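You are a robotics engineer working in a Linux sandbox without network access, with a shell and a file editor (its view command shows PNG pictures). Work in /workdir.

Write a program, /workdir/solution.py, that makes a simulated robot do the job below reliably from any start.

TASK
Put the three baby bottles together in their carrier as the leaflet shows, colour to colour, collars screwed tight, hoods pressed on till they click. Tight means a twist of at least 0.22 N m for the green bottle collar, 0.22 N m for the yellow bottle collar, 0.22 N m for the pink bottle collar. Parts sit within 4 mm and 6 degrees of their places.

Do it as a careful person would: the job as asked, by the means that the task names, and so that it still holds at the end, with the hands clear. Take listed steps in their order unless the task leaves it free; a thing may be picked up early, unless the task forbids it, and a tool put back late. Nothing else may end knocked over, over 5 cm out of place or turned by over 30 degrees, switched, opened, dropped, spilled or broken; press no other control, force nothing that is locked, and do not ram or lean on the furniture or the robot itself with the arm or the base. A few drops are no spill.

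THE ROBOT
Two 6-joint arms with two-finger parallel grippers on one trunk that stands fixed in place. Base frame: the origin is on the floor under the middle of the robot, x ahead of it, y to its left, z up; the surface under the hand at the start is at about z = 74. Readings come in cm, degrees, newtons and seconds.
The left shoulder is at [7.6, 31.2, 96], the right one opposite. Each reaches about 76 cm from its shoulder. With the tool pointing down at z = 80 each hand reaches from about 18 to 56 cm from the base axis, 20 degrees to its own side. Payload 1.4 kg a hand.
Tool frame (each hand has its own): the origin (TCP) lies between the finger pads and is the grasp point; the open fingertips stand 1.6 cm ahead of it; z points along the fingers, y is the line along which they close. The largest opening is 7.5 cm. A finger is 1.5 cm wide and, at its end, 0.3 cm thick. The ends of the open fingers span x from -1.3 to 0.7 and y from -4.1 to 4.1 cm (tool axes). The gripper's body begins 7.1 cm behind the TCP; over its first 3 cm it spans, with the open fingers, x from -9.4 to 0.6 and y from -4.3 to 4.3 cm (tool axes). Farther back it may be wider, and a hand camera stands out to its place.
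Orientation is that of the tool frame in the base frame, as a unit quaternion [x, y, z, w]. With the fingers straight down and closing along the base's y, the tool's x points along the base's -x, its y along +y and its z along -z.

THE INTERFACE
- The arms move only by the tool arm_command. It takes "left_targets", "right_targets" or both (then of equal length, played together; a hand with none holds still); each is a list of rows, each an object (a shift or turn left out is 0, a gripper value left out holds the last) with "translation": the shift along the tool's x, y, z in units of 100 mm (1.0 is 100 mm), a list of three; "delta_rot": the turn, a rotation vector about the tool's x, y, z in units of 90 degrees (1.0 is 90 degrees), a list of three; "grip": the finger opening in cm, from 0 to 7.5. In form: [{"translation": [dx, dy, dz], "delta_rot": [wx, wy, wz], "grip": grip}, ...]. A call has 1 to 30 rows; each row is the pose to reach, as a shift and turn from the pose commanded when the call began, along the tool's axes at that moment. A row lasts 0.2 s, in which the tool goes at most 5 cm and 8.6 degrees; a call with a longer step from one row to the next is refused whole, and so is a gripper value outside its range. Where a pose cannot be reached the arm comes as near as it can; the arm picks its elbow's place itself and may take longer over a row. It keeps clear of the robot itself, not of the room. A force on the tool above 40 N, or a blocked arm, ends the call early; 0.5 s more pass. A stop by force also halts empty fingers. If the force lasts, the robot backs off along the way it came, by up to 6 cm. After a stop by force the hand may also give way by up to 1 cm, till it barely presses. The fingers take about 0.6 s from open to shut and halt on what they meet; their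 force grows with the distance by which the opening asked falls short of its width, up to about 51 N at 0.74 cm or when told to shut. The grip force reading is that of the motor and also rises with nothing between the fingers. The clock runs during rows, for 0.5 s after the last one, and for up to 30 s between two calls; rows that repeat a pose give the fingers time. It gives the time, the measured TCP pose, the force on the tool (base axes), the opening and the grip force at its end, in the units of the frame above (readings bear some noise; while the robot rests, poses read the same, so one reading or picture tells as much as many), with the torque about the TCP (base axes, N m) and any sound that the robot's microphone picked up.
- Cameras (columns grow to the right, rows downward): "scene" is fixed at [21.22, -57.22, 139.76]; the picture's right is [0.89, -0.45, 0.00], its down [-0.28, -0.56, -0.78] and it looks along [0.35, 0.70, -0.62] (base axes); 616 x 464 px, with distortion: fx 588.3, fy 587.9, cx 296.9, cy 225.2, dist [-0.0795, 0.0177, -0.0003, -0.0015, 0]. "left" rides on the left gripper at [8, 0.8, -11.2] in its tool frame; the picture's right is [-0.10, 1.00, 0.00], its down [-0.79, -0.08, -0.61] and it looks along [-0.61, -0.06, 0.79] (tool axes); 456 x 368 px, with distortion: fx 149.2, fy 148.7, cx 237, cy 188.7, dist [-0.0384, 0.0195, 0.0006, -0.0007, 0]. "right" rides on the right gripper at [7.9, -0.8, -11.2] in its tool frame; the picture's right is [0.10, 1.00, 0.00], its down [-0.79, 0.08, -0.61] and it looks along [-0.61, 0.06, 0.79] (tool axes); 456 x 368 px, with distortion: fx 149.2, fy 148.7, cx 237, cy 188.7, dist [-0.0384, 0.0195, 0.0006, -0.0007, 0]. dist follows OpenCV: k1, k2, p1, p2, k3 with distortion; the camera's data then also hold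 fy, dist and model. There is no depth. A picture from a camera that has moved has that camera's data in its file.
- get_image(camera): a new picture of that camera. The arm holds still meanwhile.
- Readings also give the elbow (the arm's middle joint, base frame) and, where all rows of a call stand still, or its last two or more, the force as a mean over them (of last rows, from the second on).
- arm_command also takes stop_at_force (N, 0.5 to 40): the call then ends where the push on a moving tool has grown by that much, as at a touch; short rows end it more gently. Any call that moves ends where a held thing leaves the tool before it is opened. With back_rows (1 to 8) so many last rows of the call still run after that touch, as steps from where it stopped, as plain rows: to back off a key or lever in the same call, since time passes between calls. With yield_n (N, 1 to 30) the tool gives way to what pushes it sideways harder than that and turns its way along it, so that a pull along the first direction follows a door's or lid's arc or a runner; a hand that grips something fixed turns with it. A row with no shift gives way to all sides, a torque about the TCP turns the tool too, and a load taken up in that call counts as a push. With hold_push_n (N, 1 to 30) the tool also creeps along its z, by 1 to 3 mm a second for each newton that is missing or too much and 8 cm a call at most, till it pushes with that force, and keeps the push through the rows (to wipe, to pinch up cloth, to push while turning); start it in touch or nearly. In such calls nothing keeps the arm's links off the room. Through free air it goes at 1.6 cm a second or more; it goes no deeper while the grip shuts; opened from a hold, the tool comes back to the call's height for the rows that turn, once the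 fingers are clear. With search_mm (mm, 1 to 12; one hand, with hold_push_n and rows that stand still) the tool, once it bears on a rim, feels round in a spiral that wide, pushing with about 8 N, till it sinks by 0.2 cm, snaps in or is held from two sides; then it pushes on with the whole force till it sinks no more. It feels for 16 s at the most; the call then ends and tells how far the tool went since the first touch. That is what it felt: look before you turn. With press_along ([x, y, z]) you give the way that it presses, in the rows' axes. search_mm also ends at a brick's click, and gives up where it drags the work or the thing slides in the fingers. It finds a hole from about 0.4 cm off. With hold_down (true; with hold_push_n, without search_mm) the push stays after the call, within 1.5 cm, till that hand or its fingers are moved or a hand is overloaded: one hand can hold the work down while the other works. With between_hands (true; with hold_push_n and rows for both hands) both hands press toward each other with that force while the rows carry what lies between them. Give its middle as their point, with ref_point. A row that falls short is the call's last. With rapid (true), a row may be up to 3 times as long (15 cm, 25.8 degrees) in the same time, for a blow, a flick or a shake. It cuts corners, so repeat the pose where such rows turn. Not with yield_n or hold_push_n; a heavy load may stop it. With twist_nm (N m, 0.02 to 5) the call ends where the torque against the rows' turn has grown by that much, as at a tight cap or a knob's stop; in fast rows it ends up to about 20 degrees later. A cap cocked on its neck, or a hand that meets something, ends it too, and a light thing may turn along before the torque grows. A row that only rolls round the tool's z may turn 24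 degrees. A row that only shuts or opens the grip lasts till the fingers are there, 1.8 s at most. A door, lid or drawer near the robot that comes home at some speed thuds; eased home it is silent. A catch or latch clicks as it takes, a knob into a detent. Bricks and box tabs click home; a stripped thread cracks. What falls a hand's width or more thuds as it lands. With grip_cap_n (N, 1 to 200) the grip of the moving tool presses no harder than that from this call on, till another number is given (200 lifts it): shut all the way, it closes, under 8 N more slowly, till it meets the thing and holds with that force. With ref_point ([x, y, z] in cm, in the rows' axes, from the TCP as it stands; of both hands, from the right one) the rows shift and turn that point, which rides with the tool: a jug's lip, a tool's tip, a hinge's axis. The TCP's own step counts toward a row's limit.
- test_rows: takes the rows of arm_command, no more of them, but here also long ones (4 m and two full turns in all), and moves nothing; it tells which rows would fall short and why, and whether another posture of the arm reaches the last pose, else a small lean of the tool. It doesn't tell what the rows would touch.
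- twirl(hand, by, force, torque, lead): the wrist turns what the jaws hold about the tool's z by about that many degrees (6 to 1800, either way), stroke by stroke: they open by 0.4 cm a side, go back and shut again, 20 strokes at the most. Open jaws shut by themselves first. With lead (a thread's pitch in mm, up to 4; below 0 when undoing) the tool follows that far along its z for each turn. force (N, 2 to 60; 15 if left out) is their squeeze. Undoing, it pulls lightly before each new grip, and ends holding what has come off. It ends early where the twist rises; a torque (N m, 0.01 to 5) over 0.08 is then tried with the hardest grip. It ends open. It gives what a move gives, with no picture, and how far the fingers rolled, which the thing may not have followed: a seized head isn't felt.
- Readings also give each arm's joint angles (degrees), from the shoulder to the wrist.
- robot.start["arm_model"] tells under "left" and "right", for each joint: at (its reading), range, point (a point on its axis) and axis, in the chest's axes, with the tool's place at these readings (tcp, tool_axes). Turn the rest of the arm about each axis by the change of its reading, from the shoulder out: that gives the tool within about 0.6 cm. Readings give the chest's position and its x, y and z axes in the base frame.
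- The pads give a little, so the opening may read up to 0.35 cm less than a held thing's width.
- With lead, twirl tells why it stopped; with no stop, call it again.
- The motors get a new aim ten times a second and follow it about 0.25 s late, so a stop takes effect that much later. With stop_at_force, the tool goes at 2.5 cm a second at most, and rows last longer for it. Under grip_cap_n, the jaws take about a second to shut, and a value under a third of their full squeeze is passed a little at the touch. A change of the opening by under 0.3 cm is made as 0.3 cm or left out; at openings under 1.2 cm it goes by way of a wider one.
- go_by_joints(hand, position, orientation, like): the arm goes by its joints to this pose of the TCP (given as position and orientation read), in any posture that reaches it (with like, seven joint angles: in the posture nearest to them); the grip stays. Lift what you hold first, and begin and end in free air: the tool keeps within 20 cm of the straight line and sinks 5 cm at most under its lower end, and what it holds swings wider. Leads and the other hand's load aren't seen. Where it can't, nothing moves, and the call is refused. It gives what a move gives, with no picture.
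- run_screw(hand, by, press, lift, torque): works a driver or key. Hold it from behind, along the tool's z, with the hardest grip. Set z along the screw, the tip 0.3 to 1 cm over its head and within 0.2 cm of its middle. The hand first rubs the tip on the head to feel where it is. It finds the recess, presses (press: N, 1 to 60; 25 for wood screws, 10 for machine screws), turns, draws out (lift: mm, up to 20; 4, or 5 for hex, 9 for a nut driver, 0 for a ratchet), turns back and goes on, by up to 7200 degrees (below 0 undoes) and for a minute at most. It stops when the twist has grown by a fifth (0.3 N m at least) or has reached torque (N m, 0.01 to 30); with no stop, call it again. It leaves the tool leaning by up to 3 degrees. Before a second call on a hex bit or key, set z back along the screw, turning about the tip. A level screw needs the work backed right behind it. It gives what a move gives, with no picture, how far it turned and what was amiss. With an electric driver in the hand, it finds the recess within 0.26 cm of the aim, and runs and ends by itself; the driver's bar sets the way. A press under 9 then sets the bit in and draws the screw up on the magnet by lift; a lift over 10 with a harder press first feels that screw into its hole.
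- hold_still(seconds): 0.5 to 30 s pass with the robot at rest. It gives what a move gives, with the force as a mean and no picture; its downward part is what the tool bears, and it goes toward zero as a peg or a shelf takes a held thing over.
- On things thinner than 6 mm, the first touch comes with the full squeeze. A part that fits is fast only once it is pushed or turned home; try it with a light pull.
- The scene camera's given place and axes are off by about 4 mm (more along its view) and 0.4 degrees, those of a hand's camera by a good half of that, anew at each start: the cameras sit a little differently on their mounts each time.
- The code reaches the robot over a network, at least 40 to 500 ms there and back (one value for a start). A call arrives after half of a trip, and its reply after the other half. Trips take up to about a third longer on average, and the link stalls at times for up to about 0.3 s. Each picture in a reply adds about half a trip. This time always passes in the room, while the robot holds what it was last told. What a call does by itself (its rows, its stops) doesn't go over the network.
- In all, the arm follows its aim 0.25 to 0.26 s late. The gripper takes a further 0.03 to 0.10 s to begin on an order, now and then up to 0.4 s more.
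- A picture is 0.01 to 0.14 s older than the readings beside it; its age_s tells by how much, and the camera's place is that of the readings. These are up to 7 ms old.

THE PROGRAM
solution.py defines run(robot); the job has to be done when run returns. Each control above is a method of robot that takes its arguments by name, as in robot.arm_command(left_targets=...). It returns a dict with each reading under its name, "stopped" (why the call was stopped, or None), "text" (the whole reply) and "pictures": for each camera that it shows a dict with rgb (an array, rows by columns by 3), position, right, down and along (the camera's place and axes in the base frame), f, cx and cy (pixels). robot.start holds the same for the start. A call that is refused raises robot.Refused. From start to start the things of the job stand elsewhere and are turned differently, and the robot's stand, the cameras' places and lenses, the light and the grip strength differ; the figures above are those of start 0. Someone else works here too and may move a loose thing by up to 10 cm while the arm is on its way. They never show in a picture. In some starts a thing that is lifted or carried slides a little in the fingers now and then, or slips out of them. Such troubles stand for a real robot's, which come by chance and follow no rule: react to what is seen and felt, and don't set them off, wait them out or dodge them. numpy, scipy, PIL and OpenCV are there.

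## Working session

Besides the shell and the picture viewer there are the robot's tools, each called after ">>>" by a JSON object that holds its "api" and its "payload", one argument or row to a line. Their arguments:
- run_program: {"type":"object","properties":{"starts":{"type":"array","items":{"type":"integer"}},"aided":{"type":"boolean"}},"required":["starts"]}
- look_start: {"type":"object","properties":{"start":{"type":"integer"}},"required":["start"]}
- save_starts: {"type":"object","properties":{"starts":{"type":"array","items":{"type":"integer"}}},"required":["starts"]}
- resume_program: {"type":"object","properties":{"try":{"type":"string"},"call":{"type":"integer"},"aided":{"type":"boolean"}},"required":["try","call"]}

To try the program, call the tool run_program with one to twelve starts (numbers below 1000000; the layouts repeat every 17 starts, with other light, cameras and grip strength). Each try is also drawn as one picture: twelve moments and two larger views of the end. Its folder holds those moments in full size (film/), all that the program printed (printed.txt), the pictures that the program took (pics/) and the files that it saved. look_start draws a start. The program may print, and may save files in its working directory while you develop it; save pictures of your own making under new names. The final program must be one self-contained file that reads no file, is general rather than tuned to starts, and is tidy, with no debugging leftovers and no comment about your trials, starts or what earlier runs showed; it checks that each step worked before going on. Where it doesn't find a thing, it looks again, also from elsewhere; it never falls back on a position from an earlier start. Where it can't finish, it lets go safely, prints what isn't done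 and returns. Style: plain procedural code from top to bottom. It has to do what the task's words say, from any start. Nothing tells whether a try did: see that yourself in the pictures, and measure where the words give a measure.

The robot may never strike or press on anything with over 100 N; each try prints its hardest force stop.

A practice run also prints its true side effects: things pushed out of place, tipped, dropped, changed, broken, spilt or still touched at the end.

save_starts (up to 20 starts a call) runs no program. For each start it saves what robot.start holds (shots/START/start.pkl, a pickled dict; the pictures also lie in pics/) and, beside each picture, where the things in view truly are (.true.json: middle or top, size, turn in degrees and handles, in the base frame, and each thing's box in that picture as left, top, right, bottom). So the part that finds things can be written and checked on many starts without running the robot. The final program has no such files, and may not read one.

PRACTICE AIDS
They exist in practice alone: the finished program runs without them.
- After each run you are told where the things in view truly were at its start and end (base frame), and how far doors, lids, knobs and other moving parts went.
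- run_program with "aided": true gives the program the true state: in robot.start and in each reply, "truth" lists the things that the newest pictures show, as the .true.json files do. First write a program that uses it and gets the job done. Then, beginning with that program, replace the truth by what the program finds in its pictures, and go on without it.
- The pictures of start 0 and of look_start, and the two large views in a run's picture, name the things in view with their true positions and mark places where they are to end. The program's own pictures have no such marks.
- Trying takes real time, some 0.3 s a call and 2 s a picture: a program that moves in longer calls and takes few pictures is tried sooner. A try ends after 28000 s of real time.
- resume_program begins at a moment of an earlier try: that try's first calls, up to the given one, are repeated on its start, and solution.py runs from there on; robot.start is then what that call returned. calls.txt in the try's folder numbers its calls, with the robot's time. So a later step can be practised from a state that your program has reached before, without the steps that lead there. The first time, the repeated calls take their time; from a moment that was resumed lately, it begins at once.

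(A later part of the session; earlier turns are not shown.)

```bash
cd /workdir; cat src/c_vis.py src/d_room.py
```

```text
# ---------------------------------------------------------------- pictures

def colour_maps(image):
    """How much each pixel looks like each colour, judged against the table's wood."""
    smooth = cv2.GaussianBlur(image, (0, 0), .6)
    logs = np.log(smooth + 8)
    red, blue = logs[..., 0] - logs[..., 1], logs[..., 2] - logs[..., 1]
    wood = (red > .1) & (red < .55) & (blue < -.22) & (blue > -.7) & (smooth[..., 1] > 60)
    if wood.sum() < 100:
        wood[:] = True
    red, blue = red - np.median(red[wood]), blue - np.median(blue[wood])
    light = smooth.max(-1) / max(np.median(smooth[wood][:, 1]), 1)
    lit = ramp(light, .2, .35)
    maps = {
        'green': ramp(-red, .28, .5) * ramp(blue + .35 * red, -.05, -.2) * lit,
        'pink': ramp(blue + .5 * red, .28, .45) * ramp(red, -.14, 0) * ramp(blue, .12, .3) * lit,
        'yellow': ramp(-blue - .6 * red, .15, .42) * ramp(red, -.42, -.3) * ramp(light, .3, .5),
        'blue': ramp(-red, .35, .55) * ramp(blue + .2 * red, .25, .42) * lit,
        'white': ramp(blue - red, .15, .34) * ramp(np.hypot(red + .16, blue - .29), .36, .24) * ramp(light, .62, .85),
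        'dark': ramp(light, .72, .58) * ramp(np.hypot(red + .18, blue - .33), .3, .2),
        'wood': ramp(np.hypot(red - .03, blue + .03), .2, .14) * ramp(light, .55, .7),
    }
    return {name: values.astype(np.float32) for name, values in maps.items()}


def project(picture, points):
    """Pixels of points; those far off the camera's axis land outside the picture."""
    local = (points - picture.eye) @ picture.axes
    depth = np.maximum(local[..., 2], .05 * np.abs(local).sum(-1) + 1e-6)
    x, y = local[..., 0] / depth, local[..., 1] / depth
    k1, k2, p1, p2, k3 = picture.distortion
    r2 = x * x + y * y
    gain = 1 + np.minimum(r2, 4) * (k1 + np.minimum(r2, 4) * (k2 + np.minimum(r2, 4) * k3))
    return picture.centre + picture.focal * np.stack([x * gain + 2 * p1 * x * y + p2 * (r2 + 2 * x * x),
                                                      y * gain + 2 * p2 * x * y + p1 * (r2 + 2 * y * y)], -1)


def sample(image, pixels):
    """Interpolated values at a row or a grid of pixels; zero outside the picture."""
    if not pixels.size:
        return np.zeros(pixels.shape[:-1] + image.shape[2:])
    grid = np.ascontiguousarray(pixels, np.float32).reshape(len(pixels), -1, 2)
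    return cv2.remap(image, grid, None, cv2.INTER_LINEAR).reshape(pixels.shape[:-1] + image.shape[2:])


def robot_bodies(job, camera):
    """Corner points of the robot's convex bodies, but for the camera that is looking."""
    bodies = [block_points(np.array([(-8, 18, -42, 42, 84), (-8, 18, -42, 42, 87)], float), 99)]
    for hand, arm in job.arms.items():
        position, frame = tool_pose(job, hand)
        blocks = hand_blocks(arm.opening)
        bodies += [position + block_points(block, 99) @ frame.T for block in (blocks[:-1] if hand == camera else blocks)]
        places = forward(hand, arm.q)[2]
        for start, end in zip(places[1:4], places[2:5]):
            bodies.append(np.vstack([place + 4.5 * np.vstack([EYE, -EYE]) for place in (start, end)]))
    return bodies


def free_depth(job, picture):
    """For each pixel, how far one sees before the robot or something big and dark is in the way."""
    height, width = picture.image.shape[:2]
    pixels = np.stack(np.meshgrid(np.arange(1, width, 3.), np.arange(1, height, 3.)), -1)
    flat = cv2.undistortPoints(((pixels - picture.centre) / picture.focal).reshape(-1, 1, 2), EYE, picture.distortion)
    rays = unit(np.c_[flat[:, 0], np.ones(len(flat))] @ picture.axes.T).astype(np.float32)
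    depth = np.full(len(rays), 999, np.float32)
    for corners in robot_bodies(job, picture.hand):
        planes = np.unique(ConvexHull(corners - picture.eye).equations.round(4), axis=0).astype(np.float32)
        slope = planes[:, :3] @ rays.T + 1e-9
        crossing = -planes[:, 3:] / slope
        enter, leave = np.where(slope < 0, crossing, 0).max(0), np.where(slope > 0, crossing, 999).min(0)
        depth = np.where((enter > 0) & (enter < leave), np.minimum(depth, enter), depth)
    depth = cv2.resize(depth.reshape(pixels.shape[:2]), None, fx=3, fy=3, interpolation=cv2.INTER_NEAREST)
    depth = cv2.copyMakeBorder(depth, 0, 3, 0, 3, cv2.BORDER_REPLICATE)[:height, :width]
    patches = ndimage.label(cv2.morphologyEx(picture.maps['dark'], cv2.MORPH_OPEN, np.ones((5, 5))) > .5)[0]
    depth[(patches > 0) & (np.bincount(patches.ravel())[patches] > 2500)] = 0
    return cv2.erode(depth, np.ones((5, 5)), borderValue=0)


def take_picture(job, camera):
    shot = job.robot.get_image(camera=camera)['pictures'][camera]
    left, _, right = np.linalg.svd(np.array([shot['right'], shot['down'], shot['along']], float).T)
    image = shot['rgb'].astype(np.float32)
    picture = Record(hand=camera if camera in SIDE else None, slots=job.cameras[camera], image=image,
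                     maps=colour_maps(image), given=(np.array(shot['position'], float), left @ right),
                     focal=np.array([shot['f'], shot['fy']]), centre=np.array([shot['cx'], shot['cy']]),
                     distortion=np.array(shot['dist'], float))
    picture.eye, picture.axes, _ = camera_pose(job, picture)
    picture.depth = free_depth(job, picture)
    return picture


def in_view(picture, points):
    return sample(picture.depth, project(picture, points)) > np.linalg.norm(points - picture.eye, axis=-1)


# ---------------------------------------------------------------- outlines

# By how many pixels a whole outline may be found shifted (two ways) or swollen.
OUTLINE_SPREAD = np.array([.17, .17, .45])


def ray_hits(profile, foot, axis, eye, points):
    """How far each ray from the eye through a point runs till it meets a round body."""
    rays, start = unit(points - eye), eye - foot
    rise = rays @ axis + 1e-9
    across, off = rays - np.outer(rise, axis), start - (start @ axis) * axis
    a, b, c = (across ** 2).sum(1) + 1e-9, across @ off, off @ off
    root = np.sqrt(np.maximum(b * b - a * (c - profile[:, 0].max() ** 2), 0))
    ends = (profile[[0, -1], 1, None] - start @ axis) / rise
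    near, far = np.maximum((-b - root) / a, ends.min(0)).clip(0), np.minimum((root - b) / a, ends.max(0))
    hit, distance = far > near, np.full(len(points), np.inf)
    t = near[hit, None] + (far - near)[hit, None] * np.linspace(.01, .99, 24)
    radius = np.interp(start @ axis + rise[hit, None] * t, profile[1:-1, 1], profile[1:-1, 0])
    distance[hit] = np.where(c + 2 * b[hit, None] * t + a[hit, None] * t * t < radius ** 2, t, np.inf).min(1)
    return distance


def arc(radius, height, start, end, sense, spacing):
    """Outline rows (radius, height, bearing, tangent) along part of a circle."""
    count = int(round((end - start) * radius / spacing))
    return [(radius, height, start + (end - start) * (i + .5) / count, 0, 0, sense) for i in range(count)]


def outline(kind, foot, axis, eye, spacing):
    """Points on the edges of a part's colour as seen from the eye, their normals out of the colour,
    and which of them lie on the rim of its bore."""
    profile = PROFILE[kind]
    axes = frame_about(axis, np.cross(axis, unit(eye - foot)))
    out, _, above = view = (eye - foot) @ axes
    step = np.diff(profile, axis=0)
    facing = (profile[:-1, 0] * step[:, 1] + step[:, 0] * (above - profile[:-1, 1])) / (np.maximum(step[:, 1], 1e-6) * (out + 1e-6))
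    limb = np.arccos(np.clip(facing, -1, 1))
    first, last = 2 * (kind == 'vent' and axis[2] > .7), len(step) - (kind == 'bottle')
    rows = []
    for i in range(first, last):
        count = max(1, int(round(np.hypot(*step[i]) / spacing))) * (abs(facing[i]) < 1)
        rows += [(*(profile[i] + step[i] * (k + .5) / count), limb[i], *unit(step[i]), 0) for k in range(count)]
        if i + 1 < last:
            rows += arc(*profile[i + 1], limb[i], limb[i + 1], 1, spacing)
    outer, top = len(rows), profile[-1, 1]
    if kind == 'bottle' and out > 3.5:
        rows += arc(BORE[kind], top, 0, .85 * limb[-2], -1, spacing)
    if kind == 'collar' and above > top + .25 * out:
        rows += arc(BORE[kind], top, 0, 1.5, -1, spacing)
    if kind == 'ring':
        rows += arc(BORE[kind], top, 0, 1.3, -1, spacing) + arc(BORE[kind], profile[0, 1], 1.9, np.pi, -1, spacing) * int(above > .5 * out)
    radius, height, bearing, outward, upward, around = np.reshape(rows, (-1, 6)).T
    cos, sin = np.cos(bearing), np.sin(bearing)
    points = np.c_[radius * cos, radius * sin, height]
    normals = unit(np.cross(points - view, np.c_[outward * cos - around * sin, outward * sin + around * cos, upward]))
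    inner = np.arange(len(rows)) >= outer
    keep = np.isinf(ray_hits(profile, 0 * UP, UP, view, points + .08 * normals)) | inner
    points, normals = (np.vstack([half[keep], half[keep] * [1, -1, 1]]) @ axes.T for half in (points, normals))
    return foot + points, normals, np.tile(inner[keep], 2)


def point_spacing(picture, place):
    return max(.2, 2 * np.linalg.norm(place - picture.eye) / picture.focal[0])


def unhidden(picture, pieces, points, inner, colour, own=None):
    """Which points neither lie behind another piece nor blend with one of their colour."""
    clear, distance = np.ones(len(points), bool), np.linalg.norm(points - picture.eye, axis=1)
    middle = unit((points - picture.eye).sum(0))
    for piece in pieces:
        offset = piece.foot + 4 * piece.axis - picture.eye
        if piece is not own and np.linalg.norm(offset - (offset @ middle) * middle) < 12:
            clear &= ray_hits(SOLID[piece.kind] * [1.06, 1], piece.foot, piece.axis, picture.eye, points) > distance
            if piece.colour == colour:
                clear &= np.isinf(ray_hits(PROFILE[piece.kind] * [1.06, 1], piece.foot, piece.axis, picture.eye, points)) | inner
    return clear


def pieces_at(part, foot, axes):
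    """The single pieces of a part at this pose; a partly built bottle has several."""
    return [Record(part=part, kind=kind, colour=colour, foot=foot + lift * axes[:, 2], axis=axes[:, 2], across=axes[:, 1])
            for kind, (colour, lift) in part.pieces.items()]


def pieces_of(job, parts):
    return [piece for part in parts for piece in pieces_at(part, *part_pose(job, part))]


def find_edges(picture, colour, points, normals, reach):
    """Pixels from each point to the colour's edge along its normal, how clear that edge is, and its way."""
    pixels = project(picture, points)
    way = (project(picture, points + .02 * normals) - pixels) / .02
    scale = np.linalg.norm(way, axis=1)
    way /= scale[:, None]
    steps = np.arange(-reach - 2, reach + 2.01, .5)
    total = np.cumsum(sample(picture.maps[colour], pixels[:, None] + steps[:, None] * way[:, None]), 1)
    total = np.pad(total, ((0, 0), (1, 0)))
    drop, steps = (total[:, 4:-5] - total[:, :-9] - total[:, 9:] + total[:, 5:-4]) / 4, steps[4:-4]
    best = np.argmax(drop * (1 - .4 * (steps / reach) ** 2), 1)
    offset = steps[best]
    for _ in range(2):
        shades = sample(picture.image, pixels[:, None] + (offset[:, None] + np.arange(-2.25, 2.3, .5))[..., None] * way[:, None])
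        inside, outside = shades[:, :2].mean(1), shades[:, -2:].mean(1)
        grey = unit(inside + outside)
        contrast = inside - outside - .7 * grey * ((inside - outside) * grey).sum(1, keepdims=True)
        share = ((shades[:, 2:-2] - outside[:, None]) * contrast[:, None]).sum(2) / np.maximum(((inside - outside) * contrast).sum(1), 1)[:, None]
        offset = offset + np.clip((share.clip(-.15, 1.15).sum(1) - 3) / 2, -1, 1)
    clarity = ramp(drop[np.arange(len(best)), best], .25, .55) * ramp(np.linalg.norm(contrast, axis=1), 4, 14)
    return offset, clarity, way, scale


def measure_piece(job, picture, pieces, piece, twists, reach):
    """Edge offsets of one piece and how they depend on the unknowns, or None if it is out of view."""
    if not in_view(picture, piece.foot + np.outer(PROFILE[piece.kind][:, 1], piece.axis) + 2 * np.vstack([EYE, -EYE])[:, None]).any():
        return None
    points, normals, inner = outline(piece.kind, piece.foot, piece.axis, picture.eye, point_spacing(picture, piece.foot))
    sideways = (points - piece.foot) @ piece.across
    points = points - np.outer(sideways * job.mean[piece.part.slots[5]], piece.across)
    shown = in_view(picture, points) & unhidden(picture, pieces, points, inner & (piece.kind != 'ring'), piece.colour, piece)
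    if piece.kind in ('collar', 'hood') and angle_between(unit(picture.eye - piece.foot), piece.axis) > 36:
        shown &= (points - piece.foot) @ piece.axis < PROFILE[piece.kind][-1, 1] - .05  # seen aslant, the top shines
    if shown.sum() < 5:
        return None
    points, normals, sideways = points[shown], normals[shown], sideways[shown]
    offset, clarity, way, scale = find_edges(picture, piece.colour, points, normals, reach)
    rows = scale[:, None] * (np.c_[normals, np.cross(points, normals)] @ twists)
    rows[:, piece.part.slots[5]] = -scale * sideways * (normals @ piece.across)
    rows[:, picture.slots[6]] = piece.colour != 'white'
    offset -= rows[:, picture.slots[6]] * job.mean[picture.slots[6]]
    return Record(piece=piece, points=points, normals=normals, scale=scale, inner=inner[shown],  #DEV
                  rows=rows, offset=offset, clarity=clarity, bias=np.c_[way, np.ones(len(way))])


def pixel_doubt(job, picture, part, twists):
    """By about how many pixels the part may lie off its expected place in the picture."""
    foot, axes = part_pose(job, part)
    middle = foot + 3 * axes[:, 2]
    rows = (twists[:3] + np.cross(twists[3:].T, middle).T) * picture.focal[0] / np.linalg.norm(middle - picture.eye)
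    return np.sqrt(np.trace(rows @ job.cov @ rows.T))


def track(job, picture, widest=14):
    """Correct the estimate by a picture, from coarse to fine; tells each part how it was seen."""
    parts = [part for part in job.parts if part.known and not part.doubted]
    start, information, sightings = job.mean.copy(), 0 * job.cov, []
    identity = np.eye(len(start))
    for reach in [level for level in (14, 9, 6, 4, 3, 2) if level <= widest]:
        picture.eye, picture.axes, camera_twists = camera_pose(job, picture)
        twists = {part: part_twists(job, part) - camera_twists for part in parts}
        needs = {part: max(3, 2.5 * pixel_doubt(job, picture, part, twists[part])) for part in parts}
        if reach > 1.6 * max(needs.values(), default=0):
            continue
        pieces = pieces_of(job, parts)
        sightings = [measure_piece(job, picture, pieces, piece, twists[piece.part], min(reach, np.ceil(needs[piece.part])))
                     for piece in pieces if piece.kind != 'ring' or len(piece.part.pieces) == 1]
        sightings, change = [s for s in sightings if s], 0 * start
        for round_ in range(4):
            information, pull = 0 * job.cov, 0 * start
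            for s in sightings:
                misfit = (s.offset - s.rows @ change) / max(.6, reach / (2 + round_))
                weight = s.clarity / (1 + misfit ** 2) / (.25 * max(1, len(misfit) / 30))
                used = np.flatnonzero(s.rows.any(0))
                rows = np.c_[s.rows[:, used], s.offset]
                shared = s.bias.T @ (rows * weight[:, None])
                block = rows.T @ (rows * weight[:, None]) - shared.T @ np.linalg.solve(s.bias.T @ (s.bias * weight[:, None]) + np.diag(OUTLINE_SPREAD ** -2), shared)
                information[np.ix_(used, used)] += block[:-1, :-1]
                pull[used] += block[:-1, -1]
            change = np.linalg.solve(identity + job.cov @ information, job.cov @ pull + start - job.mean)
        job.mean += change
    cov = np.linalg.solve(identity + job.cov @ information, job.cov)
    job.cov = (cov + cov.T) / 2
    picture.eye, picture.axes, _ = camera_pose(job, picture)
    for part in job.parts:
        mine = [s for s in sightings if s.piece.part is part and s.piece.colour == part.colour]
        matches = np.concatenate([[]] + [s.clarity * (abs(s.offset - s.rows @ change) < 1.1) for s in mine])
        part.shown, part.fit = len(matches), matches.sum() / max(len(matches), 1)
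    return sightings


# ---------------------------------------------------------------- finding parts

GRID_STEP, CELL = .4, 10
GRID = np.stack(np.meshgrid(np.arange(14, 78, GRID_STEP), np.arange(-56, 68, GRID_STEP), indexing='ij'), -1)


def template_scores(picture, pieces, part, height, axes, wanted):
    """How well a part would match the picture with its middle over each wanted spot, and that view's weight."""
    axis, colour, half = axes[:, 2], picture.maps[part.colour], PROFILE[part.kind][1:-1, 1].mean()
    middles = np.dstack([GRID, np.full(GRID.shape[:2], height + half * axis[2])])
    feet, rays = middles - half * axis, middles - picture.eye
    weights = ramp(picture.focal[0] / np.linalg.norm(rays, axis=-1), 1.2, 5) * in_view(picture, middles)
    if part.kind == 'bottle':  # seen from its top, it shows hardly any colour
        weights *= ramp(unit(rays) @ axis, -.97, -.8)
    near_colour = sample(cv2.dilate(colour, np.ones((31, 31) if part.kind == 'ring' else (9, 9))), project(picture, middles))
    wanted, scores = wanted & (near_colour > .5) & (weights > 0), np.zeros(GRID.shape[:2])
    for corner in np.unique(np.argwhere(wanted) // CELL, axis=0) * CELL:
        spots = tuple((corner + np.argwhere(wanted[corner[0]:corner[0] + CELL, corner[1]:corner[1] + CELL])).T)
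        centre = feet[spots].mean(0)
        spacing, own, edges = 1.5 * point_spacing(picture, centre), pieces_at(part, centre, axes), []
        for piece in own:
            if piece.colour == part.colour:
                points, normals, inner = outline(piece.kind, piece.foot, axis, picture.eye, spacing)
                edges.append([values[unhidden(picture, own, points, inner, part.colour, piece)] for values in (points, normals, inner)])
        points, normals, inner = map(np.concatenate, zip(*edges))
        if len(points) < 6:
            continue
        shown = unhidden(picture, pieces, points, inner, part.colour)
        points = points + (feet[spots] - centre)[:, None]
        shown = shown & in_view(picture, points)
        inside, outside = (sample(colour, project(picture, points + sense * max(.3, .5 * spacing) * normals)) for sense in (-1, 1))
        scores[spots] = (inside * (1 - outside) * shown).sum(1) / np.maximum(shown.sum(1), .6 * len(normals))
        weights[spots] *= shown.mean(1) ** 2
        if part.kind == 'hood':  # unlike a collar, it has no hole
            scores[spots] *= .5 + .5 * sample(colour, project(picture, feet[spots][:, None] + np.outer([2, 2.6, 3.3], axis))).min(1)
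        if list(part.pieces) == ['bottle']:  # unlike a hood, it has a bare neck
            scores[spots] *= 1 - .5 * sample(colour, project(picture, feet[spots][:, None] + np.outer([10.5, 11.2], axis))).min(1)
    return scores, weights


def attitudes(job, part):
    """The heights of its foot and the axes with which a part is sought."""
    fallen = part.may_lie and part not in job.targets.values()
    return [(part.rest, EYE)] + [(TABLE + LYING[part.kind][0], lying_axes(part.kind, yaw)) for yaw in range(0, 360 * fallen, 15)]


def part_scores(job, part, pictures, pieces, free):
    """How well a part matches all pictures in each of its attitudes at each free spot."""
    scores = []
    for height, axes in attitudes(job, part):
        views = [template_scores(picture, pieces, part, height, axes, free) for picture in pictures]
        scores.append(sum(score * weight for score, weight in views) / np.maximum(sum(weight for _, weight in views), .4))
    return np.array(scores, np.float32)


def find(job, parts, pictures, threshold, near=None):
    """Search the table for these parts; those of one colour share its best spots out. Returns the poses found."""
    def within(place, distance):
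        return np.linalg.norm(GRID - place[:2], axis=-1) < distance

    others = [part for part in job.parts if part.known and not part.doubted and part not in parts]
    pieces, found = pieces_of(job, others), {}
    free = job.room[(*(GRID - ROOM_CORNER[:2]).astype(int).transpose(2, 0, 1), 2)] > 0
    if near is not None:
        free &= within(near, 14)
    for part in others:
        if not part.hand:
            free &= ~within(part_pose(job, part)[0], 3)
    for colour in COLOURS + ('blue', 'white'):
        group = [part for part in parts if part.colour == colour]
        alike = {(part.kind, part.may_lie): part for part in group}
        alike = {key: part_scores(job, part, pictures, pieces, free) for key, part in alike.items()}
        scores, zones = [alike[part.kind, part.may_lie] for part in group], []
        left = np.max([0 * free] + [score.max(0) for score in scores], 0)
        while left.max() > threshold and len(zones) < 8:
            zones.append(within(GRID[np.unravel_index(left.argmax(), left.shape)], 3.5) & (left > 0))
            left[zones[-1]] = 0
        table = np.reshape([[score[:, zone].max() for zone in zones] for score in scores], (len(group), len(zones)))
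        for i, j in zip(*linear_sum_assignment(table * (table > threshold), maximize=True)):
            group[i].score = table[i, j]  #DEV
            if table[i, j] > threshold:
                attitude, *spot = np.unravel_index((scores[i] * zones[j]).argmax(), scores[i].shape)
                (height, axes), middle = attitudes(job, group[i])[attitude], GRID[tuple(spot)]
                found[group[i]] = np.r_[middle - PROFILE[group[i].kind][1:-1, 1].mean() * axes[:2, 2], height], axes
                free &= ~within(middle, 3.5)
    return found


# ---------------------------------------------------------------- room to move

ROOM_CORNER, ROOM_SIZE = np.array([0, -80, TABLE]), (100, 160, 40)
BOARD_SLOPE, BOARD_HEIGHT = 2.4, 28
# Upright discs (radius, height) that cover each kind of part.
COVER = {'ring': [(4.5, .8), (3.3, 3.8)],
         'bottle': [(2.7, .5), (2.7, 3), (2.7, 6), (2.7, 8.7), (1.9, 11.2)],
         'vent': [(.5, 0), (.5, 2), (.5, 4), (1.3, 6.5), (1.75, 9)],
         'teat': [(1.75, .6), (1.2, 1.9), (.6, 4.15)],
         'collar': [(2.35, .3), (2.35, 2.6)],
         'hood': [(2.3, .3), (2.3, 2), (2.3, 4)]}


def map_room(job, pictures):
    """Note where the bare table shows. Wide patches without it are taken for the wall
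    (beyond the table's ends) or for something that leans back as the leaflet does."""
    cells = np.dstack([*np.indices(ROOM_SIZE[:2]), np.zeros(ROOM_SIZE[:2])]) + ROOM_CORNER
    wood, views = np.zeros(ROOM_SIZE[:2]), np.full(ROOM_SIZE[:2], 1e-6)
    for picture in pictures:
        weight = in_view(picture, cells) * unit(picture.eye - cells)[..., 2] ** 4
        wood += weight * sample(picture.maps['wood'], project(picture, cells))
        views += weight
    table = ndimage.binary_opening(wood / views > .4, np.ones((2, 2)))
    for part in job.parts:
        if part.known:
            table |= np.linalg.norm(cells - part_pose(job, part)[0], axis=-1) < 4.5
    wide = ndimage.binary_opening(np.pad(~table, 12, constant_values=True), np.ones((11, 11)))[12:-12, 12:-12]
    behind = np.cumsum(wide & (np.cumsum(~wide, 0) > 8), 0)
    height = np.minimum(BOARD_SLOPE * np.cumsum(behind > 0, 0), BOARD_HEIGHT)
    height[:, ((~wide).sum(0) <= 8) & (cells[0, :, 1] > 0)] = 99
    job.room = ndimage.distance_transform_edt(np.arange(ROOM_SIZE[2]) >= height[..., None]) - .5


def obstacles(job, ignored=()):
    """Upright cylinders (x, y, radius, top) round all that rests on the table."""
    rows = list(job.posts)
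    resting = [part for part in job.parts if part.known and not part.hand and part not in ignored]
    for piece in pieces_of(job, resting):
        slant = np.hypot(*piece.axis[:2])
        for radius, height in COVER[piece.kind]:
            x, y, z = piece.foot + height * piece.axis
            rows.append((x, y, radius, z + radius * slant))
    return np.reshape(rows, (-1, 4))


def hand_points(job, opening, load=None):
    """Points over the hand and what it holds, in the tool frame."""
    points = [block_points(block, 1 if block[0, 4] > -3 else 2) for block in hand_blocks(opening)]
    if load:
        foot, axes = own_pose(job, load)
        bearings = np.linspace(0, 2 * np.pi, 12, endpoint=False)
        circle = np.c_[np.cos(bearings), np.sin(bearings)] @ axes[:, :2].T
        points += [foot + height * axes[:, 2] + radius * circle for radius, height in [(COVER[load.kind][0][0], 0)] + COVER[load.kind]]
    return np.vstack(points)


def arm_points(job, hand, q, points):
    """These points of the hand, and some on the underside of the forearm, at joint readings q."""
    position, frame = tool_pose(job, hand, q)
    elbow, knuckle, wrist = forward(hand, q)[2][2:5]
    line = np.vstack([np.linspace(elbow, knuckle, 9)[3:], (knuckle + wrist) / 2])
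    underside = line[:, None] + [(0, 0, -4), (3, 0, -2.5), (-3, 0, -2.5), (0, 3, -2.5), (0, -3, -2.5)]
    return np.vstack([position + points @ frame.T, *underside])


def clearance(job, points, cylinders):
    """The gap between these points and everything but the table's top, up to 4 cm."""
    cells = np.clip(np.round(points - ROOM_CORNER).astype(int), 0, np.array(ROOM_SIZE) - 1)
    gap = min(4, job.room[tuple(cells.T)].min())
    low, high = points.min(0), points.max(0)
    margin = cylinders[:, 2:3] + 4
    near = cylinders[(cylinders[:, 3] > low[2] - 4) & ((cylinders[:, :2] > low[:2] - margin) & (cylinders[:, :2] < high[:2] + margin)).all(1)]
    if len(near):
        x, y, z = points[points[:, 2] < near[:, 3].max() + 4].T[:, :, None]
        gap = np.maximum(np.hypot(x - near[:, 0], y - near[:, 1]) - near[:, 2], z - near[:, 3]).min(initial=gap)
    return gap if low[2] > TABLE else min(gap, low[2] - TABLE)


def joint_slack(q):
    return min((q - JOINT_RANGE[:, 0]).min(), (JOINT_RANGE[:, 1] - q).min())


def own_clearance(hand, q):
    """How far the hand stays outside the zones that the robot keeps free round its plate and shoulder."""
    position, frame, places, _ = forward(hand, q)
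    centres = np.vstack([position + np.array([(0, 0, 0), (-4.2, 0, -7.2), (6.1, 0, -11.8)]) @ frame.T, places[3:5]])
    radii = np.array([0, 3.1, 0, 3.6, 1.5])
    outside = np.c_[centres[:3, 0] - 20.8, abs(centres[:3, 2] - 85.6) - 1.6]
    plate = np.linalg.norm(outside.clip(0), axis=1) + outside.max(1).clip(None, 0) - radii[:3]
    shoulder = np.linalg.norm(centres - [6, 30 * SIDE[hand], 95.3], axis=1) - radii - 10.7
    return min(plate.min(), shoulder.min())
```

```bash
cd /workdir; cat src/e_move.py src/f_look.py src/g_plan.py
```

```text
# ---------------------------------------------------------------- moving

def pace(hand, start, end, stride):
    """Even steps from one set of joint angles to another, none longer than `stride` or twice as many degrees."""
    poses = [forward(hand, q)[:2] for q in np.linspace(start, end, 7)]
    longest = max(max(np.linalg.norm(p - p0), np.degrees(np.linalg.norm(cv2.Rodrigues(f0.T @ f)[0])) / 2)
                  for (p0, f0), (p, f) in zip(poses, poses[1:]))
    return list(np.linspace(start, end, 1 + max(1, int(np.ceil(6 * longest / stride))))[1:])


def command(job, hand, aims, opening=None, stride=3.3, rest=4, **options):
    """Send the arm through these joint aims and let it come to rest. A stop or a shortfall raises RuntimeError."""
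    arm = job.arms[hand]
    steps = [q for start, end in zip([arm.aim] + aims, aims) for q in pace(hand, start, end, stride)] + aims[-1:] * rest
    for first in range(0, len(steps), 30):
        position, frame = forward(hand, arm.aim)[:2]
        rows = []
        for arm.aim in steps[first:first + 30]:
            next_position, next_frame = forward(hand, arm.aim)[:2]
            rows.append({'translation': (frame.T @ (next_position - position) / 10).tolist(),
                         'delta_rot': (Rotation.from_matrix(frame.T @ next_frame).as_rotvec(degrees=True) / 90).tolist()})
            if opening is not None:
                rows[-1]['grip'] = float(np.clip(opening, 0, OPEN))
        job.reply = job.robot.arm_command(**{hand + '_targets': rows}, **options)
        read(job, job.reply)
        job.snapped |= 'snap' in str(job.reply.get('heard'))
        if job.reply['stopped'] or 'out of reach' in job.reply['text']:
            arm.aim, arm.lead = arm.q.copy(), np.zeros(6)
            raise RuntimeError(f'the {hand} arm was stopped: {job.reply["stopped"] or "out of reach"}')


def move_joints(job, hand, goal, **options):
    """Move through free air, aiming ahead by as much as the soft joints have lately fallen short."""
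    arm = job.arms[hand]
    command(job, hand, [goal + arm.lead], **options)
    arm.lead = np.clip(arm.lead + .6 * (goal - arm.q), -5, 5)


def nudge(job, hand, position, frame, stride=.5, **options):
    move_joints(job, hand, joints_for(job, hand, position, frame), stride=stride, **options)


def settle(job, hand, position, frame, tolerance, point=PAD):
    """Nudge the tool till the given point of it is about where this pose would have it."""
    for tries in range(6):
        now_position, now_frame = tool_pose(job, hand)
        miss = position + frame @ point - now_position - now_frame @ point
        if np.linalg.norm(miss * [1, 1, .6]) < tolerance + .02 * tries and np.abs(frame - now_frame).max() < .03:
            return
        nudge(job, hand, position, frame)


def lower(job, hand, position, frame, heights):
    """Go down through these heights over a pose till something holds the tool up. Returns the height reached."""
    arm = job.arms[hand]
    for height in heights:
        lead = arm.lead
        nudge(job, hand, position + height * UP, frame)
        reached = tool_pose(job, hand)[0][2] - position[2]
        if reached > height + .33:
            arm.lead = lead
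            break
    return reached


def press(job, hand, poses, force, **options):
    """While in touch: go through these poses, but for their height, pushing straight down with this force."""
    height, aims = tool_pose(job, hand)[0][2], []
    for position, frame in poses:
        q = joints_for(job, hand, np.r_[position[:2], height], frame)
        read_position, _, places, axes = forward(hand, q)
        aims.append(q + job.arms[hand].lead + COMPLIANCE * (np.cross(axes, read_position - places) @ (-force * UP)) / 100)
    command(job, hand, aims, **{'stride': .5, 'rest': 1, **options})


def relax(job, hand):
    """Stop pushing."""
    command(job, hand, [job.arms[hand].q + job.arms[hand].lead], stride=.5, rest=0)


def set_fingers(job, hand, opening, force=None):
    command(job, hand, [job.arms[hand].aim], opening, rest=1, **({'grip_cap_n': force} if force else {}))


def held_by(job, hand):
    return next((part for part in job.parts if part.hand == hand), None)


def route(job, hand, goal, points, cylinders):
    """Joint angles to pass through on the way to the goal: at most one lifted pose near each end."""
    def gap(q):
        if joint_slack(q) < 0 or own_clearance(hand, q) < .2:
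            return -9
        position, frame = tool_pose(job, hand, q)
        lowest = (position + points @ frame.T)[:, 2].min()
        return min(clearance(job, points, cylinders, position, frame), lowest - TABLE, 3 * own_clearance(hand, q))

    def lifted(q):
        position, frame = forward(hand, q)[:2]
        outward = unit((position - [6, 30 * SIDE[hand], 0]) * [1, 1, 0])
        others = [inverse(hand, position + up * UP + out * outward, frame) for up in (3, 6, 10, 14, 18, 22) for out in (0, -5, 5, -10, 10)]
        return [q] + [other for other in others if joint_slack(other) > 3 and own_clearance(hand, other) > 1]

    def length(a, b):
        return np.linalg.norm((a - b) * [.8, .8, .7, .3, .2, .1])

    def leg(a, b):
        key = a.tobytes() + b.tobytes()
        if key not in legs:
            legs[key] = 4
            for q in pace(hand, a, b, 2):
                legs[key] = min(legs[key], gap(q) + max([0] + [lack - .08 * length(q, end) for end, lack in lacks]))
                if legs[key] < .5:
                    break
        return legs[key]

    start, legs = job.arms[hand].q, {}
    lacks = [(end, min(2.6 - gap(end), 5)) for end in (start, goal)]
    ends = lifted(goal)
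    ways = sorted(((a, b) for a in lifted(start) for b in ends), key=lambda way: length(start, way[0]) + length(*way) + length(way[1], goal))
    best, best_gap = None, .5
    for a, b in ways:
        if leg(start, a) > best_gap and leg(b, goal) > best_gap and leg(a, b) > best_gap:
            best, best_gap = (a, b), min(leg(start, a), leg(b, goal), leg(a, b))
            if best_gap > 2.2:
                break
    if best is None:
        raise RuntimeError(f'the {hand} hand has no clear way')
    return [q for q in best if q is not start and q is not goal] + [goal]


def travel(job, hand, position, frame, opening=None):
    """Go round everything to a pose in free air; the other arm gets out of the way first."""
    other = 'left' if hand == 'right' else 'right'
    if job.working == other:
        park(job, other)
    job.working, arm, load = hand, job.arms[hand], held_by(job, hand)
    points = hand_points(job, max(arm.opening, opening or 0), load)
    for q in route(job, hand, joints_for(job, hand, position, frame), points, obstacles(job)):
        move_joints(job, hand, q, opening=opening)
        if np.linalg.norm(forward(hand, q)[0] - forward(hand, arm.q)[0]) > .8:
            move_joints(job, hand, q)
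    if load:
        shake(job, load, SLIDE)


def view_pose(hand, x, y, z, yaw, lean):
    return np.array([x, SIDE[hand] * y, z], float), tool_frame(SIDE[hand] * yaw, lean)


def park(job, hand):
    travel(job, hand, *view_pose(hand, *PARKED))
    job.working = None


# ---------------------------------------------------------------- keeping watch

PARKED = (24, 44, 99, 25, 5)
# Poses (x, y to the hand's own side, z, yaw, lean) from which a hand's camera overlooks the table.
VIEWS = [(36, 34, 100, 5, 22), (41, 10, 100, -15, 20), (29, 12, 100, -25, 0)]
# Spreads (shift along the part's axes, tilt) of what may happen to a part between two pictures.
DRIFT = np.array([.01, .01, 0, 0, 0])
NUDGED = np.array([.7, .7, 0, 0, 0])
SLIDE = np.array([.02, .01, .12, .2, 1.2])
LET_GO = np.array([.2, .2, .3, 6, 6])
JOLTED = np.array([.08, .08, 0, 0, 0])


def shake(job, part, spread):
    """Allow for the part having shifted, and tilted about the place where it is gripped."""
    effect = np.eye(5)
    effect[0, 4], effect[1, 3] = np.radians(GRIP[part.kind].height) * np.array([-1, 1]) * (part.hand is not None)
    job.cov[np.ix_(part.slots[:5], part.slots[:5])] += effect @ np.diag(np.square(spread)) @ effect.T


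def look(job, camera):
    """Take a picture and correct the estimate by it. A part that is not where it was
    expected is sought close by, and then farther off."""
    picture = take_picture(job, camera)
    for part in job.parts:
        shake(job, part, SLIDE / 3 if part.hand else DRIFT)
    before = job.mean.copy(), job.cov.copy()
    track(job, picture)
    for part in [part for part in job.parts if part.known and part.shown > .4 and part.fit < .45]:
        for far in (False, True):
            kept = job.mean, job.cov, [dict(vars(p)) for p in job.parts]
            found = find(job, [part], [picture], .62, part_pose(job, part)[0]) if far and not part.hand else []
            if far and not found:
                break
            fit, (job.mean, job.cov) = part.fit, (before[0].copy(), before[1].copy())
            if far:
                put_at(job, part, found[0][1], UP, STANDING * [.2, .2, 1, 1, 1, 1])
            else:
                shake(job, part, 6 * SLIDE if part.hand else NUDGED if part.level else 2 * LET_GO)
            widened = job.mean.copy(), job.cov.copy()
            track(job, picture)
            if part.fit > max(.5, fit + .25):
                before = widened
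                break
            job.mean, job.cov = kept[:2]
            for p, fields in zip(job.parts, kept[2]):
                vars(p).update(fields)
    picture.eye, picture.axes, _ = camera_pose(job, picture)
    return picture


def survey(job, wanted):
    """Look the table over with all cameras and find the wanted parts afresh. Returns the pictures."""
    pictures = []

    def record(camera):
        picture = look(job, camera)
        anchors = find(job, [part for part in wanted if not part.known], [picture], .75) if not job.posts else []
        for part, foot in anchors:
            put_at(job, part, foot, UP, STANDING)
        if anchors:
            track(job, picture, 4)
        pictures.append((job.reply, picture))

    for hand in SIDE:
        park(job, hand)
    record('scene')
    for hand in SIDE:
        for view in [PARKED] + VIEWS:
            travel(job, hand, *view_pose(hand, *view))
            record(hand)
    found = find(job, wanted, [picture for _, picture in pictures], .35)
    for part in wanted:
        part.known = False
    for part, foot in found:
        put_at(job, part, foot, UP, STANDING * [.2, .2, 1, 1, 1, 1])
    for reply, picture in pictures:
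        read(job, reply)
        track(job, picture)
    return [picture for _, picture in pictures]


# ---------------------------------------------------------------- choosing grips

# How each kind is gripped: the height on it, its width there, the force and how far to lift it out.
GRIP = {'ring': Record(height=0),
        'bottle': Record(height=10.4, width=3.5, force=15, lift=5),
        'vent': Record(height=8.85, width=3.45, force=12, lift=6),
        'teat': Record(height=1.75, width=2.2, force=3, lift=5),
        'collar': Record(height=1.25, width=4.6, force=15, lift=5),
        'hood': Record(height=1.5, width=4.45, force=15, lift=5.5)}
# How each kind is seated: its foot's height over the bottle's; then, over that seat, the heights at which
# it is lined up first and last, those it is lowered through, and the one that it has to get below.
SEAT = {'bottle': Record(height=0, hover=6.5, last=3.7, steps=(2.9, 2.3, 1.7, .4, -.15), home=1, tolerance=.08),
        'vent': Record(height=2.7, hover=10.5, last=3, steps=(1.6, .5), home=1.2, tolerance=.2),
        'teat': Record(height=11.3, hover=3.5, last=1.1, steps=(.5, -.05), home=.7, tolerance=.06),
        'collar': Record(height=10.6, hover=7, last=2.4, steps=(1.6, 1, .4, -.2), home=.5, tolerance=.08),
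        'hood': Record(height=12.3, hover=5.5, last=1.6, steps=(.9, .3, -.25), home=.5, tolerance=.08)}
# Shifts (along the hand and across it) that are tried in turn when a part catches on its way in.
FEELS = [(0, 0), (.2, 0), (-.2, 0), (0, .2), (0, -.2), (.35, 0), (-.35, 0)]
COLLAR_TRAVEL, COLLAR_TURN = .5, 600
FINGER_ROOM = 2.0
YAW_STEP = 15
LEANS = range(-30, 51, 5)


def usual_hold(height, lean):
    """Foot and axis, in the tool frame, of a part that is gripped at this height and lean."""
    axis = tool_frame(0, lean)[2]
    return PAD - (height + .25 * min(1, abs(lean) / 30)) * axis, axis


def actual_hold(job, part):
    foot, axes = own_pose(job, part)
    return foot, axes[:, 2]


def pose_for(hold, foot, axis, yaw):
    """The tool pose that has a part, held so, at this foot and axis."""
    frame = frame_about(axis) @ turn(yaw * UP) @ frame_about(hold[1]).T
    return foot - frame @ hold[0], frame


def stances(job, hand, hold, foot, axis, opening, cylinders, rise, aslant=False):
    """All yaws about a part at which the hand can be there and `rise` above, each with a cost.
    With `aslant`, the hand may also come in along its fingers."""
    points, found = hand_points(job, opening), {}
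    for yaw in range(0, 360, YAW_STEP):
        position, frame = pose_for(hold, foot, axis, yaw)
        if joint_slack(inverse(hand, position, frame)) < -4:
            continue
        for way in [UP, -frame[:, 2]][:1 + aslant]:
            path = [position + height * way for height in (0, rise / 3, rise)]
            joints = [joints_for(job, hand, place, frame) for place in path]
            slack, own = min(map(joint_slack, joints)), min(own_clearance(hand, q) for q in joints)
            if slack < 3 or own < .6:
                continue
            gap = min(clearance(job, points, cylinders, place, frame) for place in path)
            if gap > .2:
                cost = (abs(joints[0][5]) / 120 + abs(joints[0][4] - 90) / 50 + 1.5 * ramp(slack, 12, 3) ** 2
                        + 2 * ramp(own, 2.5, .6) ** 2 + 3 * ramp(gap, 1.8, .2) ** 2 + .5 * (way is not UP))
                if yaw not in found or cost < found[yaw].cost:
                    found[yaw] = Record(hand=hand, hold=hold, yaw=yaw, way=way, cost=cost)
    return found


def cheapest(options):
    return min(options, key=lambda option: option.cost, default=None)


def lean_cost(lean):
    return ((lean - 8) / 22) ** 2


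def seat_pose(job, kind, target, above=0):
    """Where a part's foot and axis belong on its ring or bottle."""
    foot, axes = part_pose(job, target)
    return foot + (SEAT[kind].height + POCKET_FLOOR * (target.kind == 'ring') + above) * axes[:, 2], axes[:, 2]


def finished_bottles(job):
    """Upright cylinders round the bottles as they will stand in the end."""
    return np.array([(*part_pose(job, target)[0][:2], radius, TABLE + top)
                     for target in job.targets.values() for radius, top in ((2.7, 9.5), (2.3, 15), (1, 16.5))])


def free_spots(job, part):
    """Bare places amid the parts where one can be set down, the roomiest and most central first."""
    spots = np.stack(np.meshgrid(np.arange(26, 60, 2), np.arange(-24, 34, 2)), -1).reshape(-1, 2)
    spots = spots[(spots @ job.spread[:, :2].T + job.spread[:, 2]).max(1) < 0]
    cylinders = obstacles(job, [part])
    room = (np.linalg.norm(spots[:, None] - cylinders[:, :2], axis=-1) - cylinders[:, 2]).min(1)
    room = np.minimum(room, job.room[tuple((spots - ROOM_CORNER[:2]).astype(int).T)][:, 0])
    chosen = []
    for index in np.argsort(np.linalg.norm(spots - [38, 0], axis=1) / 6 - np.minimum(room, 7)):
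        if room[index] > 3.6 and all(np.linalg.norm(spots[index] - spot[:2]) > 5 for spot in chosen):
            chosen.append(np.r_[spots[index], TABLE])
    return chosen[:10]


def grips(job, part, foot, axis, cylinders, rise, kinds=None, aslant=False):
    """The best stance about a part at this pose for each kind of grip (hand and lean) that has one."""
    grip, found = GRIP[part.kind], {}
    for hand, lean in kinds or [(hand, lean) for hand in SIDE for lean in LEANS]:
        stance = cheapest(stances(job, hand, usual_hold(grip.height, lean), foot, axis, grip.width + FINGER_ROOM,
                                  cylinders, rise, aslant).values())
        if stance:
            stance.cost += lean_cost(lean) / 2
            found[hand, lean] = stance
    return found


def ways_to_take(job, part, cylinders):
    foot, axes = part_pose(job, part)
    return grips(job, part, foot, axes[:, 2], cylinders, GRIP[part.kind].lift, aslant=part.kind != 'vent')


def plan_grip(job, part, target, aside=False):
    """The best grip on a part, and the spot at which to set it down again if that grip can't seat it
    or if it is only to be moved aside."""
    around, lift = obstacles(job, [part, part.over]), GRIP[part.kind].lift
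    takes = ways_to_take(job, part, around)
    puts = grips(job, part, *seat_pose(job, part.kind, target), obstacles(job, [part, target]), SEAT[part.kind].hover)
    plans = [Record(cost=takes[kind].cost + puts[kind].cost, stance=takes[kind], spot=None) for kind in takes if kind in puts and not aside]
    if takes and puts and part.kind != 'vent' and not any(plan.cost < 5 for plan in plans):
        later = around if part.kind == 'bottle' else np.vstack([around, finished_bottles(job)])
        for spot in free_spots(job, part):
            legs = [[Record(cost=ends[kind].cost + there.cost, stance=ends[kind]) for kind, there in
                     grips(job, part, spot, UP, cylinders, lift, sorted(ends, key=lambda kind: ends[kind].cost)[:6]).items()]
                    for ends, cylinders in ((takes, around), (puts, later))]
            if all(legs):
                first, second = map(cheapest, legs)
                plans.append(Record(cost=first.cost + second.cost + 3 + 3 * part.relays, stance=first.stance, spot=spot))
    if not plans:
        raise RuntimeError(f'no hand can take {name(part)} to its place')
    return cheapest(plans).stance, cheapest(plans).spot


def will_be_blocked(job, part):
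    """Whether a part would be hard to get at once the bottles stand in the carrier."""
    gone = [other for other in job.parts if other.kind in STEPS[:STEPS.index(part.kind) + 1]]
    ways = ways_to_take(job, part, np.vstack([obstacles(job, gone), finished_bottles(job)]))
    return not any(way.cost < 4 for way in ways.values())


def plan_stroke(job, bottle):
    """The stance at which to grip a collar for screwing, with the angle it can be turned from there."""
    foot, axis = seat_pose(job, 'collar', bottle)
    cylinders, strokes = obstacles(job, [bottle]), []
    for hand in SIDE:
        for lean in LEANS:
            found = stances(job, hand, usual_hold(GRIP['collar'].height, lean), foot, axis, GRIP['collar'].width + 1.6, cylinders, 4)
            for yaw, first in found.items():
                costs = [first.cost]
                while len(costs) < 9 and (yaw - YAW_STEP * len(costs)) % 360 in found:
                    costs.append(found[(yaw - YAW_STEP * len(costs)) % 360].cost)
                    span = YAW_STEP * (len(costs) - 1)
                    strokes.append(Record(**{**vars(first), 'span': span, 'cost': max(costs) + lean_cost(lean) + 300 / span}))
    if not strokes:
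        raise RuntimeError(f'no hand can turn the {bottle.colour} collar')
    return cheapest(strokes)
```

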